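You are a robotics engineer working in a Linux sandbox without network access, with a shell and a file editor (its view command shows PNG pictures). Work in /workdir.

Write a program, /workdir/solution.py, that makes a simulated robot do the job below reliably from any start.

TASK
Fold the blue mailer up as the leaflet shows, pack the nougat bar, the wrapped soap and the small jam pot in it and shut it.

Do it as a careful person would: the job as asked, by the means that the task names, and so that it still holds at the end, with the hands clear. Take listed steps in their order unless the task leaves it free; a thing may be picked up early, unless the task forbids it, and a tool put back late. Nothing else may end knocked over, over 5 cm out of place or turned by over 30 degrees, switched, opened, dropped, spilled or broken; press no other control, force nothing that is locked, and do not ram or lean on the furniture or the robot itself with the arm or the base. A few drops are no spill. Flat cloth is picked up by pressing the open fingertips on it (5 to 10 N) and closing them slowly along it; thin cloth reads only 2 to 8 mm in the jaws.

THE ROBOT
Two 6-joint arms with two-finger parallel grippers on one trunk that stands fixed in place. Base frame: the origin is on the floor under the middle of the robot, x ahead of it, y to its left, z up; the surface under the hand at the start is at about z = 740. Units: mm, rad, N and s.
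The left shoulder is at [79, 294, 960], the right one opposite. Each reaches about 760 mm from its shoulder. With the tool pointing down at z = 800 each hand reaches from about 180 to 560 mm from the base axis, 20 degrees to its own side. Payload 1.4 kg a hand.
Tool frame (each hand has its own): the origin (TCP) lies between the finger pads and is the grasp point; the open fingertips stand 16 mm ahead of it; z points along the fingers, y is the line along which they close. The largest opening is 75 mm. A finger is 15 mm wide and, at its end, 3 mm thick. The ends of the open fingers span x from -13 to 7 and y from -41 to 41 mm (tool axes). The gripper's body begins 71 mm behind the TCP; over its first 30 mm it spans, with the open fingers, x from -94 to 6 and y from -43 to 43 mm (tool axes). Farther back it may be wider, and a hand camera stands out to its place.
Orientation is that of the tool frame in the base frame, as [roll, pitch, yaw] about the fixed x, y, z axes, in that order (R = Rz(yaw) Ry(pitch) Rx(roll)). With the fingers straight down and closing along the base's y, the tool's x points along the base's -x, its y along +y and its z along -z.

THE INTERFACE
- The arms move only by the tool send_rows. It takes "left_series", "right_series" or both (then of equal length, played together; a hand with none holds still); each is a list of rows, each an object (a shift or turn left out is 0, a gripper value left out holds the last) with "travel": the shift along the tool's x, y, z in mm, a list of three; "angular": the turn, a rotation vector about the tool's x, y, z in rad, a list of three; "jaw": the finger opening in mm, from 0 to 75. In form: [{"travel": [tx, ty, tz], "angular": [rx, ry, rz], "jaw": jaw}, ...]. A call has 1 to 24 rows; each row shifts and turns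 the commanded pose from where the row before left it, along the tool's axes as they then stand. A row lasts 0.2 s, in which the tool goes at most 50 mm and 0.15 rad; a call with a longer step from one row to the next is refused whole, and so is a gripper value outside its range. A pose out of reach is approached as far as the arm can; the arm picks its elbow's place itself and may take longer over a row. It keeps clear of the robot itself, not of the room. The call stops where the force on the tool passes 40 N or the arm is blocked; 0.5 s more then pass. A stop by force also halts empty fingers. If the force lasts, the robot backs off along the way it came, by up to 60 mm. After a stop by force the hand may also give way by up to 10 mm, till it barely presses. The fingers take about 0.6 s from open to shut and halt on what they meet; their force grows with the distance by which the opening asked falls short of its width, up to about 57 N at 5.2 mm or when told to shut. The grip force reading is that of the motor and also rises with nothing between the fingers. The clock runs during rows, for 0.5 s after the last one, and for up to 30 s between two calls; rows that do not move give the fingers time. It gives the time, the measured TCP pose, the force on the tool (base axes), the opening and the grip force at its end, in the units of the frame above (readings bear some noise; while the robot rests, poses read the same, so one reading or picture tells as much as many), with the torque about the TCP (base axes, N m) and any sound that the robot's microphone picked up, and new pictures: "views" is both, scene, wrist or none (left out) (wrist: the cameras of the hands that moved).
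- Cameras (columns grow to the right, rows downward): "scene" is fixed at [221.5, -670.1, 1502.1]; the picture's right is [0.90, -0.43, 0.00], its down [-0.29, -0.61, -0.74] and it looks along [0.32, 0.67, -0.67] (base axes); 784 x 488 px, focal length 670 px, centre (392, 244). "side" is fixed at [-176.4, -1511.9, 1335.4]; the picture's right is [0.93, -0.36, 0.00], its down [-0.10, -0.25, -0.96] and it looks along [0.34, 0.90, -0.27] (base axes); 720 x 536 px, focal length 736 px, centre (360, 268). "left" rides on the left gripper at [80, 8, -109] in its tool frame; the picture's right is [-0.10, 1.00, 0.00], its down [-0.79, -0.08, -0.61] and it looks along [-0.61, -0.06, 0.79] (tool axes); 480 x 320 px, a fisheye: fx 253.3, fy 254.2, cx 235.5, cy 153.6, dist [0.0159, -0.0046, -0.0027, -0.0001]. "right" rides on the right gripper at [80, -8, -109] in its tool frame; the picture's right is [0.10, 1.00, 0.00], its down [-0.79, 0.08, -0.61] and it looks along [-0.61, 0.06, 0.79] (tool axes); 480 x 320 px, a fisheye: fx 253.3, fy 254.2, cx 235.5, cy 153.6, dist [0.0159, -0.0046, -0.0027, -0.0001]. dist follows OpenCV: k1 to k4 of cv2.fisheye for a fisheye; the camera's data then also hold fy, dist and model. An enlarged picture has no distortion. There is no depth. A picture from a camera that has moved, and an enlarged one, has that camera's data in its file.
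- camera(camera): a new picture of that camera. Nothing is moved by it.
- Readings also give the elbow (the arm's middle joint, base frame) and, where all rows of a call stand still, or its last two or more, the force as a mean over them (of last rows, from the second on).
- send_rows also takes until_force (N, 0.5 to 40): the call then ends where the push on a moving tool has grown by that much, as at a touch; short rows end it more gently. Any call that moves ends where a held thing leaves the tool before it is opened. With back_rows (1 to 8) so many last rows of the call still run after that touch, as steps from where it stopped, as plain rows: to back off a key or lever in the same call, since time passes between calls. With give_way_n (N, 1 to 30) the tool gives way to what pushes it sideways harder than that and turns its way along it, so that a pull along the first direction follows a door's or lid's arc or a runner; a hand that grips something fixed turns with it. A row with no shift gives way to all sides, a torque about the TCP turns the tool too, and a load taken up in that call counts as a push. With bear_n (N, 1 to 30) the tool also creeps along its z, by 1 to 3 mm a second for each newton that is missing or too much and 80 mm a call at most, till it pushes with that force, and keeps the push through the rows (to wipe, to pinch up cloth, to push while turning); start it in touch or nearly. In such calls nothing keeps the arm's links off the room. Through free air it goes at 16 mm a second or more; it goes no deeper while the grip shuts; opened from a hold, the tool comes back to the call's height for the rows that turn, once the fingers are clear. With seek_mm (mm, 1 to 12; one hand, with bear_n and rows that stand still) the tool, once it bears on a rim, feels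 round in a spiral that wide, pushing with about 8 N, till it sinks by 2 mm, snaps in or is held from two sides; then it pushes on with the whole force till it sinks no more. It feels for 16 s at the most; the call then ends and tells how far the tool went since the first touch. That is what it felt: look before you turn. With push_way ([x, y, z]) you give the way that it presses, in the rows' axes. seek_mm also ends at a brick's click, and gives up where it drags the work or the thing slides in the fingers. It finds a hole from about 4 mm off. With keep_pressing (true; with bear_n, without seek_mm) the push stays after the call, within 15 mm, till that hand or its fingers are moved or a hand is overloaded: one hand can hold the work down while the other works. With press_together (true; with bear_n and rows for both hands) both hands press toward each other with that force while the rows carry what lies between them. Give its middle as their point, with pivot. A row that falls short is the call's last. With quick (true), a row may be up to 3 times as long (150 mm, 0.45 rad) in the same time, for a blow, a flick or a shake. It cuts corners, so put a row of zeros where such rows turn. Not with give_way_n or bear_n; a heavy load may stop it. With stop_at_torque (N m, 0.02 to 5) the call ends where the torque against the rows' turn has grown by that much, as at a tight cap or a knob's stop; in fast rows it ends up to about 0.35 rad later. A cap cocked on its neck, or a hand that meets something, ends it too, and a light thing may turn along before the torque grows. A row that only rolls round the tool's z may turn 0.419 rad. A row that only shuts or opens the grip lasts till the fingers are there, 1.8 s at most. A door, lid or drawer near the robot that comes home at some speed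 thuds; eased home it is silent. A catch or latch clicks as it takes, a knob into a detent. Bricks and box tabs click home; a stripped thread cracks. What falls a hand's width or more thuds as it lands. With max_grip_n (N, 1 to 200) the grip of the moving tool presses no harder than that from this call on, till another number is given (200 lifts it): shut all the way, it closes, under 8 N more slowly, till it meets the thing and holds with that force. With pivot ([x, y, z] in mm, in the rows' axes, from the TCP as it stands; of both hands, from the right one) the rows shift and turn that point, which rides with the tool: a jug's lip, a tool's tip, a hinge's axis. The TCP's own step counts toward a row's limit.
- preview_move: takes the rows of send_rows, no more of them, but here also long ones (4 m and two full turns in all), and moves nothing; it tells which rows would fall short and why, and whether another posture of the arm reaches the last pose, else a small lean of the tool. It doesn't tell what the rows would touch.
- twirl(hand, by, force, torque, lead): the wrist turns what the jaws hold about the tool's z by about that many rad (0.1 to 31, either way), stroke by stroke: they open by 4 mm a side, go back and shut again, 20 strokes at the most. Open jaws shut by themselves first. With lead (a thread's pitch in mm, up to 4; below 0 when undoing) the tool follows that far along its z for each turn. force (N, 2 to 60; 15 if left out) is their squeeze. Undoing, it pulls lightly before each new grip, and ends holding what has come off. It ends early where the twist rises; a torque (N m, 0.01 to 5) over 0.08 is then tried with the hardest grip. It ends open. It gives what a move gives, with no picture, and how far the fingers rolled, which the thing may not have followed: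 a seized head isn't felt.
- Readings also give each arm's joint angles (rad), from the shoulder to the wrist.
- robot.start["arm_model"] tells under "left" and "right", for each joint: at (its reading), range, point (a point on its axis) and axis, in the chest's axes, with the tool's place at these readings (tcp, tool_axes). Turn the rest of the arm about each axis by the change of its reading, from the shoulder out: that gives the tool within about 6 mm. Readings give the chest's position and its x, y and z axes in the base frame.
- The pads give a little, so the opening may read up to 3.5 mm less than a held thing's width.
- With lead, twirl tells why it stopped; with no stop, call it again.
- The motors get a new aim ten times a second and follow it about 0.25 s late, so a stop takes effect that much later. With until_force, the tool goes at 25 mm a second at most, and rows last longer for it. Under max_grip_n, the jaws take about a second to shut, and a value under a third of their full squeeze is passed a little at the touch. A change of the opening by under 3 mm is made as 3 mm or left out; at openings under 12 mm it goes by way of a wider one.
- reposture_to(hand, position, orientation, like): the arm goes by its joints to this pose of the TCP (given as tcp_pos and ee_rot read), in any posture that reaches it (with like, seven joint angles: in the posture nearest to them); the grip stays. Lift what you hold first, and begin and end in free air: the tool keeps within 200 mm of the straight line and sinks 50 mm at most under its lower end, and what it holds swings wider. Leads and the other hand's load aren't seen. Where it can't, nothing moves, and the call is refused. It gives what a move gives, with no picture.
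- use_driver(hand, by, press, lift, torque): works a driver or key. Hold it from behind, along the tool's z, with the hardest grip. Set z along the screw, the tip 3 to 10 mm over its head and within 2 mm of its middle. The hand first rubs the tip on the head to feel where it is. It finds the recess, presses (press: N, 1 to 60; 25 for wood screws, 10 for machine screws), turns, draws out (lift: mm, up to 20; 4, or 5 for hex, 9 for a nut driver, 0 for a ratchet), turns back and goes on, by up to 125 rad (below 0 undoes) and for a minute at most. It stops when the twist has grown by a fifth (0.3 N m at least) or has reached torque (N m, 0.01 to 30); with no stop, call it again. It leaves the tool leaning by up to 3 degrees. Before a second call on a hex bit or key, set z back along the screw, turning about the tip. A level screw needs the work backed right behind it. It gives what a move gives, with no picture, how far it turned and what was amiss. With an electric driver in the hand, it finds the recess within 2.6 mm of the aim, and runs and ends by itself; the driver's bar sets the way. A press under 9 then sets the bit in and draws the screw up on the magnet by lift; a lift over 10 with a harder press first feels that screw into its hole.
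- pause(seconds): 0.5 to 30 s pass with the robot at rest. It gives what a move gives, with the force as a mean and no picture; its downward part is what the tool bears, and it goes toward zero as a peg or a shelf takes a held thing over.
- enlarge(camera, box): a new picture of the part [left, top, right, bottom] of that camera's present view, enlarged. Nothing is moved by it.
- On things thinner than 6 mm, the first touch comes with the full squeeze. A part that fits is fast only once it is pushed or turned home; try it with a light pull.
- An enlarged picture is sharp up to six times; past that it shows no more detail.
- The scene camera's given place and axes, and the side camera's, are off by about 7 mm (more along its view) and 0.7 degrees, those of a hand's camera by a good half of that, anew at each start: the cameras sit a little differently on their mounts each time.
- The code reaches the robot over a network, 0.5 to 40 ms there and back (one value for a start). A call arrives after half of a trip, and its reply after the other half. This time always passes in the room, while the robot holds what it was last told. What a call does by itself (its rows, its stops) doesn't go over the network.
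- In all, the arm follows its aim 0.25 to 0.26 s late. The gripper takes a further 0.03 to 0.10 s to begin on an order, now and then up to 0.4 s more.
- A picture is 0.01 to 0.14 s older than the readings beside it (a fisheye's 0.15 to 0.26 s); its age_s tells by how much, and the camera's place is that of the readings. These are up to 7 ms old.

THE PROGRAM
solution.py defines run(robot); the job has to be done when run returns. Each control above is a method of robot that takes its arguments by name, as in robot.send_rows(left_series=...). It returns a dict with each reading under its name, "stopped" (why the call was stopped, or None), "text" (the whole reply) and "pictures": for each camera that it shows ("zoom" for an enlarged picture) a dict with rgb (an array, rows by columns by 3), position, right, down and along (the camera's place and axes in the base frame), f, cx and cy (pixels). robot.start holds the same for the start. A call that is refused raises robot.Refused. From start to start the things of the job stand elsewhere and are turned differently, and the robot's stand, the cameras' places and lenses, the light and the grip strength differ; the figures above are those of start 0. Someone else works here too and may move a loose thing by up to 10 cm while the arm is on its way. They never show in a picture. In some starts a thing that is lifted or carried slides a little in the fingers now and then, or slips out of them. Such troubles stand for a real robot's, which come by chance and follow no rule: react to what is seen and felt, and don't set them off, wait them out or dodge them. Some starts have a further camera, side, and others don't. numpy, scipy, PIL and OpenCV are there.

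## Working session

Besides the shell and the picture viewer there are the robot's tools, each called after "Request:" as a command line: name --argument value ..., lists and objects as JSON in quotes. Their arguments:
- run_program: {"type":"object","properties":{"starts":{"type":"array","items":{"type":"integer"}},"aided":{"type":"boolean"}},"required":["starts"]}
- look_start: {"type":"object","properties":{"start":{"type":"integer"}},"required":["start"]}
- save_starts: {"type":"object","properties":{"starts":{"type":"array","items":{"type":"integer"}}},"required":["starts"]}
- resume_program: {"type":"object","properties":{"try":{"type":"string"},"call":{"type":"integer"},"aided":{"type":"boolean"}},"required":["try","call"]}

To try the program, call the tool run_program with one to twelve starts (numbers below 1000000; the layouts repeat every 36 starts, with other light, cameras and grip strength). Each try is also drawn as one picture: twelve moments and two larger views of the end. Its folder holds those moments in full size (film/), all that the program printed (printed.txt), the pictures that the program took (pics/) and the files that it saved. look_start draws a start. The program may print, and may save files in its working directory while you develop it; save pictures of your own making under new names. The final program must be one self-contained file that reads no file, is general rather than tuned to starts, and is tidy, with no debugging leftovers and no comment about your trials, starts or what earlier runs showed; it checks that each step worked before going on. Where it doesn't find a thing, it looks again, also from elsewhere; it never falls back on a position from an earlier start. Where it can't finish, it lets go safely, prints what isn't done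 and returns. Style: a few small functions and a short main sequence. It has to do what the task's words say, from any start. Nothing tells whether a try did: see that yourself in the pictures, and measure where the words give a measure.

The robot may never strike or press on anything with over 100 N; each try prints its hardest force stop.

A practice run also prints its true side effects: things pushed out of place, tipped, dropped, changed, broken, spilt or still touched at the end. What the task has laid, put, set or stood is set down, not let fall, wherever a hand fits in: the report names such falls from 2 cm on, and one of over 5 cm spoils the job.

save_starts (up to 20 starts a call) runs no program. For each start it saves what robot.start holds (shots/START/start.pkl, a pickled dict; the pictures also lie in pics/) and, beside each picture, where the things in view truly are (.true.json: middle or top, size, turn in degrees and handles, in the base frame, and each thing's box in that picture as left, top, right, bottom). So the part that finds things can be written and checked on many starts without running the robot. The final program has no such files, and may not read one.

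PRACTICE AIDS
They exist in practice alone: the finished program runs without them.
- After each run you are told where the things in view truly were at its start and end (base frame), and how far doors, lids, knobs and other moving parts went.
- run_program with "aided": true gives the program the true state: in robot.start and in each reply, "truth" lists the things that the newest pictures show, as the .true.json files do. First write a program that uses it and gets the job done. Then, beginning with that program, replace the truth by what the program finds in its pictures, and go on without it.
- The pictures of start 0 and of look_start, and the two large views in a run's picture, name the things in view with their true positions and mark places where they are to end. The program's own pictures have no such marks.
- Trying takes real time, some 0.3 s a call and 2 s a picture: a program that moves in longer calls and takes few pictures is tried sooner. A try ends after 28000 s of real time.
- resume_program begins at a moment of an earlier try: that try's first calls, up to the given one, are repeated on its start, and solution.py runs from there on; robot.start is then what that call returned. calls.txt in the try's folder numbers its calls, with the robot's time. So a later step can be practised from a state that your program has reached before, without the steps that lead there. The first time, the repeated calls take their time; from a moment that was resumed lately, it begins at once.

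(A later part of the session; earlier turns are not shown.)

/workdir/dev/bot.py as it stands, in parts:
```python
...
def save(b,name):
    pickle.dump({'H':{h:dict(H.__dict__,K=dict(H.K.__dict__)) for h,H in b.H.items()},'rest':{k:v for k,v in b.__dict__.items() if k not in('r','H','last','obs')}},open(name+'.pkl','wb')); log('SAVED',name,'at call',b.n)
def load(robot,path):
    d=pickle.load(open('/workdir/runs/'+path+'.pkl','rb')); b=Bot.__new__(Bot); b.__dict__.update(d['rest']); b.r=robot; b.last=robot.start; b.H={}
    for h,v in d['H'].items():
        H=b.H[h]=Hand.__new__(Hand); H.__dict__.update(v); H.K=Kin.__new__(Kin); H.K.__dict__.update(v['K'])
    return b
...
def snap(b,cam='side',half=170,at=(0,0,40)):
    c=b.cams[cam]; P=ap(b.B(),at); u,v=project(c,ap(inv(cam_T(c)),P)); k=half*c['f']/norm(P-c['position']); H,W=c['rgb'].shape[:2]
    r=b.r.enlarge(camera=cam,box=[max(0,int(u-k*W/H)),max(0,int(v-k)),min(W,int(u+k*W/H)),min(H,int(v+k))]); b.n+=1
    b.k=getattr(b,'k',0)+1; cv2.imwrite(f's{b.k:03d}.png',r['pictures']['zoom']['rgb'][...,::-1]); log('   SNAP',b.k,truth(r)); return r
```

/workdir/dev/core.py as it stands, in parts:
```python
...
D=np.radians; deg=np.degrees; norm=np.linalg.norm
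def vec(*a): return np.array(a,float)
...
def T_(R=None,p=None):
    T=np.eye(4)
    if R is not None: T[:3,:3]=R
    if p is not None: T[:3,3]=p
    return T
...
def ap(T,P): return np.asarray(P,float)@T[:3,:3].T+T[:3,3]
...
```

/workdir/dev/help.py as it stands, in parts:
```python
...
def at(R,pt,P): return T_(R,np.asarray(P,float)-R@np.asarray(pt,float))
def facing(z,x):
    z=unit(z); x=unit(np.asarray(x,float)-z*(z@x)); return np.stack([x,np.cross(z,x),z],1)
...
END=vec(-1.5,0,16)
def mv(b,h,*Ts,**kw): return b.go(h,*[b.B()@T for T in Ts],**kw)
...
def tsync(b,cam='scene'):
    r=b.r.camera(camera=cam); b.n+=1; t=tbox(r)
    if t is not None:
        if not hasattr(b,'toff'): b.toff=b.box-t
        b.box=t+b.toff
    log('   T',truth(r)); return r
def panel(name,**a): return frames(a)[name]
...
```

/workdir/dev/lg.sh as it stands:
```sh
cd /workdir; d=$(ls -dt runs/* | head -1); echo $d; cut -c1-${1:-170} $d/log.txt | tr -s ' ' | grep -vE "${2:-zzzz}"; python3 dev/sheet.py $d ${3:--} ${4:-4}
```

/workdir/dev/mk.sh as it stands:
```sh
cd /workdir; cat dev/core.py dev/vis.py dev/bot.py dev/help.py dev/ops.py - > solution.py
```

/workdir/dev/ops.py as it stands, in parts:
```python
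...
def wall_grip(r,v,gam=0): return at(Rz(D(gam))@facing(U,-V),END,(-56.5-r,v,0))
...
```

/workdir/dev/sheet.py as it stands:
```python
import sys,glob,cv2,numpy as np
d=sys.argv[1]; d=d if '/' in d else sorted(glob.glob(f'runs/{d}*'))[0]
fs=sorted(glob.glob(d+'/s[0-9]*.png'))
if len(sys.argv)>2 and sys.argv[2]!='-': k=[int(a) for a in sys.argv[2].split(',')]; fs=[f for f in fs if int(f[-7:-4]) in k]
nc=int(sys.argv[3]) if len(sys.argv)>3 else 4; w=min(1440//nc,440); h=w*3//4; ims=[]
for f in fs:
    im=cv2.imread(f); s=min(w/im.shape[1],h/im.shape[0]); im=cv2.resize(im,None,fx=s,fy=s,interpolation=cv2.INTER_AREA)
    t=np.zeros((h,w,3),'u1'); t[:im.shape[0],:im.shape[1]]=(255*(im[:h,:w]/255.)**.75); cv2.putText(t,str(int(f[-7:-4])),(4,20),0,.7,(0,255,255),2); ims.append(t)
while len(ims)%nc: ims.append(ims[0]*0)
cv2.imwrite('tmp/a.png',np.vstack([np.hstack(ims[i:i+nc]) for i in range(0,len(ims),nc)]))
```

Request:
resume_program --try "027_start1" --call 70 --aided true

```text
start 1: the program ran to its end; ended at 144 s after 20 calls; force stops 0; side effects: none; picture: runs/029_start1/film.png
truly, at the start (base frame, mm): blue mailer middle [357.0, -116.0, 741.0], turned -90.0 degrees; nougat bar middle [606.0, 113.0, 748.0], turned 103.0 degrees; blue mailer inside top [361.0, -116.0, 743.0], turned -90.0 degrees; wrapped soap middle [484.0, 109.0, 750.0], turned -23.0 degrees; small jam pot middle [332.0, 160.0, 755.0], turned -97.0 degrees; blue mailer front wall middle [270.0, -116.0, 741.0], turned to 0.0 degrees (shut 90.0, open 0.0); blue mailer right front ear middle [271.0, -231.0, 741.0], turned to -0.0 degrees (shut 90.0, open 0.0); blue mailer right outer wall middle [356.0, -240.0, 741.0], turned to -0.0 degrees (shut 90.0, open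 0.0); blue mailer left front ear middle [272.0, -1.0, 741.0], turned to -0.0 degrees (shut 90.0, open 0.0); blue mailer back wall middle [444.0, -117.0, 741.0], turned to -0.0 degrees (shut 90.0, open 0.0); blue mailer left outer wall middle [358.0, 8.0, 741.0], turned to -0.0 degrees (shut 90.0, open 0.0); blue mailer right wall top middle [356.0, -274.0, 741.0], turned to 0.0 degrees (shut 90.0, open 0.0); blue mailer right back ear middle [442.0, -232.0, 741.0], turned to 0.0 degrees (shut 90.0, open 0.0); blue mailer left wall top middle [358.0, 42.0, 741.0], turned to 0.0 degrees (shut 90.0, open 0.0); blue mailer right inner wall middle [356.0, -307.0, 741.0], turned to 0.0 degrees (shut 90.0, open 0.0); blue mailer left back ear middle [443.0, -2.0, 741.0], turned to 0.0 degrees (shut 90.0, open 0.0)
truly, at the end (base frame, mm): blue mailer middle [434.0, -183.0, 741.0], turned -116.0 degrees; nougat bar middle [606.0, 113.0, 748.0], turned 103.0 degrees; blue mailer inside top [437.0, -184.0, 743.0], turned -116.0 degrees; wrapped soap middle [482.0, 110.0, 750.0], turned -23.0 degrees; small jam pot middle [332.0, 160.0, 755.0], turned -97.0 degrees; blue mailer front wall middle [368.0, -150.0, 767.0], turned to 57.2 degrees (shut 90.0, open 0.0); blue mailer right front ear middle [317.0, -253.0, 765.0], turned to -3.6 degrees (shut 90.0, open 0.0); blue mailer right outer wall middle [379.0, -294.0, 742.0], turned to 0.0 degrees (shut 90.0, open 0.0); blue mailer back wall middle [495.0, -213.0, 770.0], turned to 66.6 degrees (shut 90.0, open 0.0); blue mailer left front ear middle [418.0, -47.0, 765.0], turned to -3.6 degrees (shut 90.0, open 0.0); blue mailer lid middle [527.0, -228.0, 847.0], turned to -1.7 degrees (shut 90.0, open 0.0); blue mailer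 right wall top middle [364.0, -324.0, 742.0], turned to -0.0 degrees (shut 90.0, open 0.0); blue mailer right back ear middle [445.0, -316.0, 768.0], turned to -1.4 degrees (shut 90.0, open 0.0); blue mailer right lid wing middle [481.0, -322.0, 848.0], turned to 0.2 degrees (shut 90.0, open 0.0); blue mailer left outer wall middle [488.0, -71.0, 742.0], turned to 0.6 degrees (shut 90.0, open 0.0); blue mailer right inner wall middle [350.0, -354.0, 742.0], turned to -0.0 degrees (shut 90.0, open 0.0)
truly, parts that move: blue mailer front wall turns from 90 (shut) to 0 (open) degrees: 0 at the start, 0 to 144.3 on the way, 57.2 at the end; blue mailer right front ear turns from 90 (shut) to 0 (open) degrees: -0 at the start, -14.4 to -0 on the way, -3.6 at the end; blue mailer right outer wall turns from 90 (shut) to 0 (open) degrees: -0 at the start, -1.3 to 0.1 on the way, 0 at the end; blue mailer left front ear turns from 90 (shut) to 0 (open) degrees: -0 at the start, -14.4 to -0 on the way, -3.6 at the end; blue mailer back wall turns from 90 (shut) to 0 (open) degrees: -0 at the start, -0 to 138 on the way, 66.6 at the end; blue mailer left outer wall turns from 90 (shut) to 0 (open) degrees: -0 at the start, -5.6 to 0.9 on the way, 0.6 at the end; blue mailer right wall top turns from 90 (shut) to 0 (open) degrees: 0 at the start, 0 to 0 on the way, -0 at the end; blue mailer right back ear turns from 90 (shut) to 0 (open) degrees: 0 at the start, -1.4 to 0.2 on the way, -1.4 at the end
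```

```bash
cd /workdir; sh dev/lg.sh 190 SNAP - 3
```

```text
runs/029_start1
 T lbe=-1 fw=30 bw=1 blue m[335.0, -44.0, 947.0] yaw-71.0 tilt47
72 l 112.2 to [-29.8 -17.6 405.5] err [ 8.2 0.5 -1.9] F [ 6.3 -3.1 3.8] w 2.2 | lbe=1 fw=138 low=-1 rfe=-3 row=-1 bw=6 lfe=-3 blue m[320.0, -101.0, 1018.0] yaw-68.0 tilt80
73 l 113.9 to [-67.1 -18.4 405.2] err [20.5 1. -0.2] F [ 6.3 -2.5 1.8] w 2.2 | lbe=4 fw=144 low=-1 rfe=-14 row=-1 bw=18 lfe=-14 blue m[311.0, -102.0, 1019.0] yaw-67.0 tilt85
74 l 118.7 to [ 46.8 125.7 203.6] err [ 2.6 -2.8 2.2] F [ 1.8 -4.9 0.8] w 2.2 | lbe=-2 fw=14 low=-1 rfe=-4 bw=3 row=-1 l=8 lfe=-4 blue m[327.0, -42.0, 938.0] yaw-71.0 tilt58
75 l 123.5 to [ 25.5 95.4 246.1] err [ 1. -1.4 0.7] F [ 5. -3.7 3.5] w 2.2 | lbe=-1 fw=22 low=-4 rfe=-4 l=1 bw=134 lfe=-4 blue m[324.0, -43.0, 938.0] yaw-68.0 tilt52
76 l 124.8 to [ 15.3 96.5 244.1] err [ 8.3 -9. 11.9] F [-0.6 -3.7 1.3] w 2.2 | lbe=-1 fw=41 low=-6 lwt=-1 l=1 rfe=-4 tf=1 bw=138 blue m[327.0, -47.0, 944.0] yaw-66.0 tilt38
78 l 126.0 to [ 8.5 98.6 240.9] err [ 10.4 -16.3 23. ] F [ 5.4 -7.8 7.1] w 2.2 | lbe=-2 fw=57 low=-5 lwt=-1 l=-1 rfe=-4 tf=1 lfe=-4 blue m[327.0, -52.0, 950.0] yaw-66.0 tilt29
79 l 127.1 to [ 3. 101.7 236.3] err [ 10. -20.8 32.2] F [ 3.8 -8.8 7. ] w 2.4 | lbe=-4 fw=71 low=-4 lwt=-1 l=-16 rfe=-4 lfe=-4 tf=-2 blue m[328.0, -56.0, 957.0] yaw-65.0 tilt22
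81 l 130.8 to [ 48.9 101.4 238.3] err [ 4.8 2.2 -4.9] F [-1.4 1.4 -2.7] w 2.2 | lbe=6 fw=28 low=-2 lwt=-1 rfe=-4 bw=82 row=-1 lfe=-4 l=-2 blue m[326.0, -39.0, 938.0] yaw-70.0 tilt46
82 l 133.1 to [ 65.1 51.2 310.6] err [ 2.4 -2.2 1.4] F [-0.8 2.4 -3. ] w 2.2 | lbe=4 fw=73 low=-2 lwt=-1 rfe=-4 bw=80 lfe=-4 row=-1 l=-2 blue m[349.0, -59.0, 974.0] yaw-74.0 tilt30
83 l 134.2 to [ 65.1 51.2 310.6] err [ 0.8 -1.7 0.1] F [ 0.9 -0.4 -0.1] w 60.5 | fw=27 rfe=-4 lbe=1 low=-2 lwt=-1 lfe=-4 row=-1 bw=67 l=-2 blue m[338.0, -50.0, 935.0] yaw-75.0 tilt46
84 l 135.4 to [ 65. 122.7 365.3] err [ 1.1 -0.4 -2.2] F [-3.6 0. -3. ] w 60.5 | fw=27 rfe=-4 lwt=-1 low=-2 row=-1 lfe=-4 lbe=1 bw=67 blue m[338.0, -50.0, 935.0] yaw-75.0 tilt46
SAVED walls at call 84
85 l 138.4 to [ 64.7 371.6 244. ] err [ 1.2 -0.2 -0.8] F [-1.7 0.4 0.6] w 60.5 | fw=27 rfe=-4 row=-1 lfe=-4 bw=67 low=-2 rbe=-1 lwt=-1 blue m[338.0, -50.0, 935.0] yaw-75.0 tilt46
86 r 142.4 to [-57.5 -26.5 33.2] err [4.1 4.7 1.6] F [-3.1 -4.2 5.3] w 2.4 | fw=86 rfe=-4 row=-1 bw=66 lfe=-4 rbe=-1 low=1 l=-2 blue m[433.0, -181.0, 742.0] yaw-117.0 tilt1
87 r 143.3 to [-57.5 -26.5 33.2] err [1.7 0.1 0.2] F [-0.1 -1.5 1.6] w 39.6 | fw=62 rfe=-4 bw=66 lfe=-4 rbe=-1 low=1 l=-2 blue m[434.0, -182.0, 742.0] yaw-116.0 tilt0
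88 r 144.2 to [-57.5 -26.5 93.2] err [ 0.5 -1.3 -2.4] F [ 1.8 2.7 -1.9] w 39.6 | fw=57 rfe=-4 bw=67 lfe=-4 l=-2 rbe=-1 low=1 blue m[434.0, -183.0, 741.0] yaw-116.0 tilt0
 T fw=57 rfe=-4 bw=67 lfe=-4 l=-2 rbe=-1 low=1 blue m[434.0, -183.0, 741.0] yaw-116.0 tilt0
SAVED down at call 89
```

View /workdir/tmp/a.png

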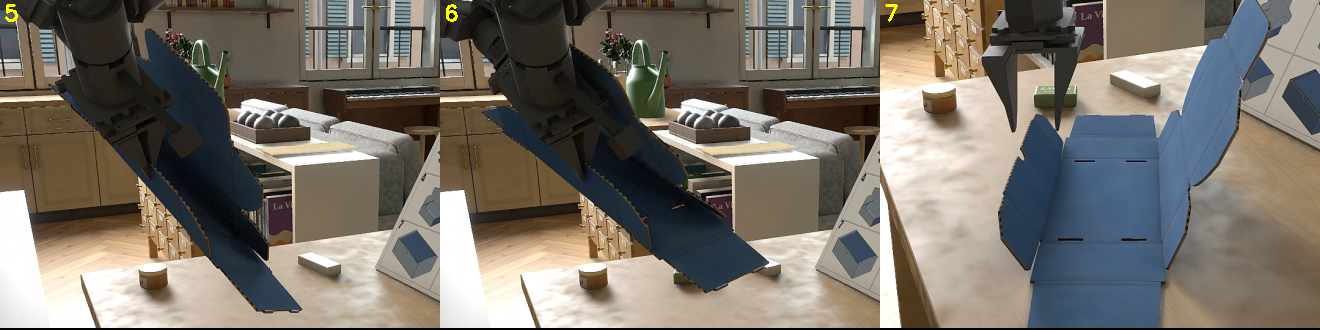

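```bash
cd /workdir
cat >> dev/ops.py <<'E'
FINGER=np.array([(x,sg*t,z) for z,t,xs in((16,3,(5,-8)),(5,4.5,(6,-17)),(-5,6,(6.5,-25)),(-15,7.5,(7,-34)),(-25,9,(8,-45)),(-37,13,(9,-60))) for x in xs for sg in(1,-1)],float)
def ear_path(R,wall,ang,s,r,angles,rho=38):
    sg=-1 if wall=='front' else 1; F=panel(wall,**{wall:ang}); out=[]
    P=(FINGER-END)@R.T@F[:3,:3]; P=P[r+sg*P[:,0]<57]
    for e in angles:
        e=D(e); n=vec(0,-s*np.sin(e),np.cos(e)); p=P[(P@n).argmax()]
        out.append(at(R,END,ap(F,vec(sg*(56.5+r),s*(89.9+rho*np.cos(e)),rho*np.sin(e))-n*TH/2-p*[0,1,1])))
    return out
def leaning(back,side,cam): return facing(vec(np.tan(D(back)),-np.tan(D(side)),-1),cam)
E
sh dev/mk.sh <<'E'
def run(robot):
    b=load(robot,'029_start1/down'); tsync(b); h='right'; S=lambda:snap(b,half=110,at=(0,70,40))
    A=lambda a,r=33:panel('front',front=a)@wall_grip(r,-55,25)
    mv(b,h,A(60,80),A(60,50),A(60),jaw=30,step=20); mv(b,h,A(62),A(64),A(66),A(68),jaw=0); mv(b,h,A(90),push=-10*Z); tsync(b); S()
    h='left'
    for wall,a,r,R in(('front',90,35,leaning(10,40,V)),('back',72,22,leaning(25,40,V))):
        P=ear_path(R,wall,a,1,r,range(-20,181,10)); mv(b,h,T_(None,[0,60,90])@P[0],T_(None,[0,20,0])@P[0],P[0],jaw=0)
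        mv(b,h,*P[1:12]); mv(b,h,*P[12:19]); mv(b,h,*P[19:]); S(); mv(b,h,*P[-2:11:-2],T_(None,[0,20,70])@P[11])
    S(); save(b,'ears')
E
```

```text
(no output)
```

Request:
resume_program --try "029_start1" --call 89 --aided true

```text
start 1: the program ran to its end; ended at 170 s after 19 calls; force stops 0; side effects: gift mailer front is still touched; picture: runs/030_start1/film.png
truly, at the start (base frame, mm): blue mailer middle [357.0, -116.0, 741.0], turned -90.0 degrees; nougat bar middle [606.0, 113.0, 748.0], turned 103.0 degrees; blue mailer inside top [361.0, -116.0, 743.0], turned -90.0 degrees; wrapped soap middle [484.0, 109.0, 750.0], turned -23.0 degrees; small jam pot middle [332.0, 160.0, 755.0], turned -97.0 degrees; blue mailer front wall middle [270.0, -116.0, 741.0], turned to 0.0 degrees (shut 90.0, open 0.0); blue mailer right front ear middle [271.0, -231.0, 741.0], turned to -0.0 degrees (shut 90.0, open 0.0); blue mailer right outer wall middle [356.0, -240.0, 741.0], turned to -0.0 degrees (shut 90.0, open 0.0); blue mailer left front ear middle [272.0, -1.0, 741.0], turned to -0.0 degrees (shut 90.0, open 0.0); blue mailer back wall middle [444.0, -117.0, 741.0], turned to -0.0 degrees (shut 90.0, open 0.0); blue mailer left outer wall middle [358.0, 8.0, 741.0], turned to -0.0 degrees (shut 90.0, open 0.0); blue mailer right wall top middle [356.0, -274.0, 741.0], turned to 0.0 degrees (shut 90.0, open 0.0); blue mailer right back ear middle [442.0, -232.0, 741.0], turned to 0.0 degrees (shut 90.0, open 0.0); blue mailer left wall top middle [358.0, 42.0, 741.0], turned to 0.0 degrees (shut 90.0, open 0.0); blue mailer right inner wall middle [356.0, -307.0, 741.0], turned to 0.0 degrees (shut 90.0, open 0.0);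 blue mailer left back ear middle [443.0, -2.0, 741.0], turned to 0.0 degrees (shut 90.0, open 0.0)
truly, at the end (base frame, mm): blue mailer middle [435.0, -182.0, 741.0], turned -117.0 degrees; nougat bar middle [606.0, 113.0, 748.0], turned 103.0 degrees; blue mailer inside top [439.0, -184.0, 743.0], turned -117.0 degrees; wrapped soap middle [482.0, 110.0, 750.0], turned -23.0 degrees; small jam pot middle [332.0, 160.0, 755.0], turned -97.0 degrees; blue mailer left lid wing middle [579.0, -138.0, 846.0], turned to 0.0 degrees (shut 90.0, open 0.0); blue mailer right front ear middle [332.0, -259.0, 771.0], turned to -3.3 degrees (shut 90.0, open 0.0); blue mailer front wall middle [385.0, -157.0, 772.0], turned to 90.1 degrees (shut 90.0, open 0.0); blue mailer left back ear middle [549.0, -111.0, 768.0], turned to -0.3 degrees (shut 90.0, open 0.0); blue mailer right outer wall middle [379.0, -293.0, 742.0], turned to 0.3 degrees (shut 90.0, open 0.0); blue mailer right wall top middle [364.0, -323.0, 742.0], turned to -0.0 degrees (shut 90.0, open 0.0); blue mailer left outer wall middle [491.0, -72.0, 742.0], turned to 0.6 degrees (shut 90.0, open 0.0); blue mailer left front ear middle [448.0, -87.0, 771.0], turned to 87.2 degrees (shut 90.0, open 0.0); blue mailer left wall top middle [506.0, -41.0, 742.0], turned to 1.2 degrees (shut 90.0, open 0.0); blue mailer lid middle [532.0, -231.0, 845.0], turned to -1.7 degrees (shut 90.0, open 0.0); blue mailer right back ear middle [446.0, -316.0, 768.0], turned to -1.4 degrees (shut 90.0, open 0.0)
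truly, parts that move: blue mailer front wall turns from 90 (shut) to 0 (open) degrees: 0 at the start, 0 to 144.2 on the way, 90.1 at the end; blue mailer right front ear turns from 90 (shut) to 0 (open) degrees: -0 at the start, -14.4 to -0 on the way, -3.3 at the end; blue mailer right outer wall turns from 90 (shut) to 0 (open) degrees: -0 at the start, -1.2 to 0.3 on the way, 0.3 at the end; blue mailer left front ear turns from 90 (shut) to 0 (open) degrees: -0 at the start, -3.3 to 167.8 on the way, 87.2 at the end; blue mailer back wall turns from 90 (shut) to 0 (open) degrees: -0 at the start, -0 to 140.3 on the way, 64.4 at the end; blue mailer left outer wall turns from 90 (shut) to 0 (open) degrees: -0 at the start, -4 to 0.9 on the way, 0.6 at the end; blue mailer right wall top turns from 90 (shut) to 0 (open) degrees: 0 at the start, 0 to 0 on the way, -0 at the end; blue mailer right back ear turns from 90 (shut) to 0 (open) degrees: 0 at the start, -1.4 to 0.2 on the way, -1.4 at the end
```

```bash
cd /workdir; sh dev/lg.sh 190 SNAP - 4
```

```text
runs/030_start1
 T fw=58 rfe=-3 bw=67 lfe=-3 l=-2 rbe=-1 low=1 blue m[434.0, -182.0, 741.0] yaw-116.0 tilt0
91 r 146.6 to [-72.7 -56.4 29.3] err [ 0.2 -1.7 -1.8] F [-1.7 -2.2 2.9] w 30.5 | rfe=-3 fw=58 rbe=-1 bw=67 lfe=-3 l=-2 low=1 blue m[434.0, -182.0, 741.0] yaw-116.0 tilt0
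92 r 147.9 to [-68.6 -56.4 31.3] err [ 1.4 -0.2 -1.4] F [ 0.6 3.5 -2.8] w 2.4 | rfe=-3 fw=68 rbe=-1 bw=66 lfe=-3 l=-2 low=1 blue m[435.0, -182.0, 742.0] yaw-117.0 tilt0
93 r 149.1 to [-56.5 -56.4 33.6] err [ 0.1 -0.9 -2. ] F [-3.4 -3.3 13.7] w 2.4 | rfe=-3 fw=90 rbe=-1 bw=66 lfe=-3 l=-2 low=1 blue m[435.0, -182.0, 741.0] yaw-117.0 tilt0
 T rfe=-3 fw=90 rbe=-1 bw=66 lfe=-3 l=-2 low=1 blue m[435.0, -182.0, 741.0] yaw-117.0 tilt0
96 l 154.0 to [-74.7 100. 35.3] err [-0.6 -0.5 0.1] F [-1.5 0.8 1. ] w 0.0 | lfe=-3 rfe=-3 fw=90 low=1 lwt=1 liw=1 rbe=-1 bw=66 lbe=1 blue m[435.0, -182.0, 741.0] yaw-117.0 tilt0
97 l 156.8 to [-20.6 97.3 35.3] err [-1.6 3.3 -1.6] F [-5.7 2.8 1.2] w 0.0 | lfe=84 low=1 rfe=-3 fw=90 lwt=1 lbe=1 liw=1 rbe=-1 bw=66 blue m[435.0, -182.0, 741.0] yaw-117.0 tilt0
98 l 158.8 to [-34.5 60.7 35.3] err [ 4.9 0.5 -0.5] F [ 7.2 -1.1 -0.8] w 0.0 | lfe=150 rfe=-3 fw=90 low=1 lwt=1 lbe=1 bw=66 liw=1 rbe=-1 blue m[435.0, -182.0, 741.0] yaw-117.0 tilt0
99 l 159.7 to [-44.5 26.8 35.3] err [5.3 1. 1.2] F [ 8.3 -1.2 -0.1] w 0.0 | lfe=168 fw=90 rfe=-3 low=1 bw=66 lbe=1 lwt=1 rbe=-1 blue m[435.0, -182.0, 741.0] yaw-117.0 tilt0
101 l 161.5 to [-20.6 117.3 105.3] err [-0.8 0. -3. ] F [-4.3 0.1 -3. ] w 0.0 | rfe=-3 fw=90 lfe=88 low=1 lwt=1 lbe=1 liw=1 rbe=-1 blue m[435.0, -182.0, 741.0] yaw-117.0 tilt0
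 unreachable left [538.4 -73.8 852.7] 22.7 [ 0.6 1.5 0. 1.3 0.9 -1.4]
 unreachable left [569.8 -82.2 850.4] 12.4 [ 0.6 1.2 0.6 0.9 0.9 -1.4]
 unreachable left [601.2 -90.5 848. ] 27.6 [ 0.5 1.2 0.6 0.8 0.9 -1.5]
 unreachable left [ 595. -102.4 818. ] 23.2 [ 0.6 1.3 0.6 0.8 0.9 -1.4]
 unreachable left [ 588.9 -114.2 788. ] 20.7 [ 0.6 1.3 0.6 0.7 1. -1.4]
 unreachable left [ 582.8 -126. 758. ] 20.1 [ 0.6 1.4 0.6 0.6 1. -1.4]
 unreachable left [ 573.6 -143.8 758. ] 21.7 [ 0.6 1.4 0.6 0.6 1. -1.3]
 TEXT ["left hand out of reach, approached as far as the arm can: row 3 (row 3: the arm can't take that pose from this posture; short by 24.0 mm and 0.035 rad)"]
102 l 163.0 to [109.4 85.9 6.5] err [-49.8 46. 96.8] F [-6. 0.9 0.4] w 0.0 | rfe=-3 fw=90 lbe=1 low=1 lwt=1 lfe=87 liw=1 rbe=-1 blue m[435.0, -182.0, 741.0] yaw-117.0 tilt0
 unreachable left [ 562.9 -119.5 791.6] 6.4 [ 0.6 1.6 0. 1. 1. -1.4]
 unreachable left [ 569.1 -139.3 760. ] 19.3 [ 0.6 1.6 0. 0.9 1. -1.3]
 unreachable left [ 578.2 -116.8 760.7] 10.1 [ 0.6 1.5 0.3 0.7 1. -1.4]
 unreachable left [587.3 -94.3 761.5] 7.5 [ 0.6 1.7 0. 1. 0.9 -1.4]
 unreachable left [575.4 -90.2 765.5] 390.9 [ 0.6 2.1 0. 1.5 0.9 -1.4]
 unreachable left [569.1 -89.9 767.4] 383.0 [ 0.6 2.1 0. 1.5 0.9 -1.4]
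 unreachable left [562.7 -90.7 769.1] 381.7 [ 0.6 2.1 0. 1.5 0.9 -1.4]
 unreachable left [556.5 -92.6 770.6] 381.1 [ 0.6 2.1 0. 1.5 1. -1.4]
 unreachable left [550.7 -95.5 771.8] 381.1 [ 0.6 2.1 0. 1.5 1. -1.4]
 unreachable left [545.5 -99.5 772.8] 381.8 [ 0.6 2.1 0. 1.5 1. -1.4]
 unreachable left [ 540.9 -104.3 773.3] 383.2 [ 0.6 2.1 0. 1.5 1. -1.4]
 unreachable left [ 537.2 -109.7 773.6] 385.1 [ 0.6 2.1 0. 1.5 1. -1.4]
 TEXT ['left hand out of reach, approached as far as the arm can: row 2 (row 2: the arm is stretched; short by 10.0 mm and 0.0 rad)']
103 l 164.4 to [61.5 99.4 22.1] err [ 9.4 9.2 14.1] F [-0.7 0.3 -0.7] w 0.0 | lbe=1 rfe=-3 fw=90 low=1 lwt=1 lfe=87 liw=1 bw=66 blue m[435.0, -182.0, 741.0] yaw-117.0 tilt0
104 l 166.7 to [45.6 50.6 27.2] err [7.2 0.8 7. ] F [ 8.9 -2.4 -2.2] w 0.0 | rfe=-3 fw=90 bw=64 lfe=87 low=1 l=-2 lwt=1 blue m[435.0, -182.0, 741.0] yaw-117.0 tilt0
105 l 167.7 to [57.9 47.9 23.2] err [6. 0.5 6.3] F [-9.8 1.7 1.1] w 0.0 | rfe=-3 bw=64 fw=90 l=-2 lfe=87 low=1 lwt=1 blue m[435.0, -182.0, 741.0] yaw-117.0 tilt0
107 l 169.5 to [ 61.5 119.4 92.1] err [ 4.3 -0.6 6.3] F [-10.6 0.1 -0.9] w 0.0 | rfe=-3 fw=90 low=1 lfe=87 lwt=1 l=-2 rbe=-1 blue m[435.0, -182.0, 741.0] yaw-117.0 tilt0
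SAVED ears at call 108
```

View /workdir/tmp/a.png

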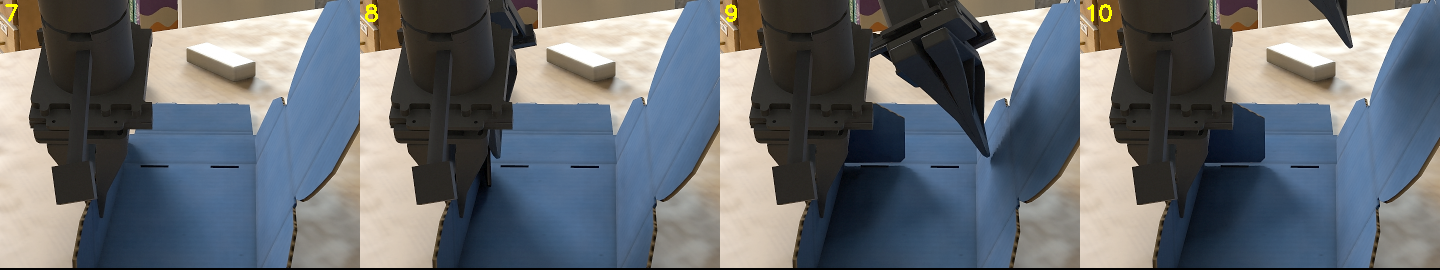

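```bash
cd /workdir; ls dev runs | head -80; wc -l dev/*.py
```

```text
dev:
base0.py
bot.py
bot0.py
calib1.py
calib2.py
calib3.py
calib4.py
core.py
help.py
lg.sh
mk.sh
ops.py
ops2.py
sheet.py
vis.py

runs:
003_start0
004_start0
005_start8
006_start1
006_start14
006_start25
007_start1
008_start1
009_start1
010_start1
011_start6
012_start6
013_start6
014_start6
015_start1
016_start1
017_start1
018_start1
019_start6
020_start6
021_start6
022_start6
023_start6
024_start1
025_start1
026_start1
027_start1
028_start1
029_start1
030_start1
   41 dev/base0.py
  130 dev/bot.py
   18 dev/bot0.py
   40 dev/calib1.py
   27 dev/calib2.py
   25 dev/calib3.py
   24 dev/calib4.py
   98 dev/core.py
   31 dev/help.py
   28 dev/ops.py
    0 dev/ops2.py
   10 dev/sheet.py
   48 dev/vis.py
  520 total
```

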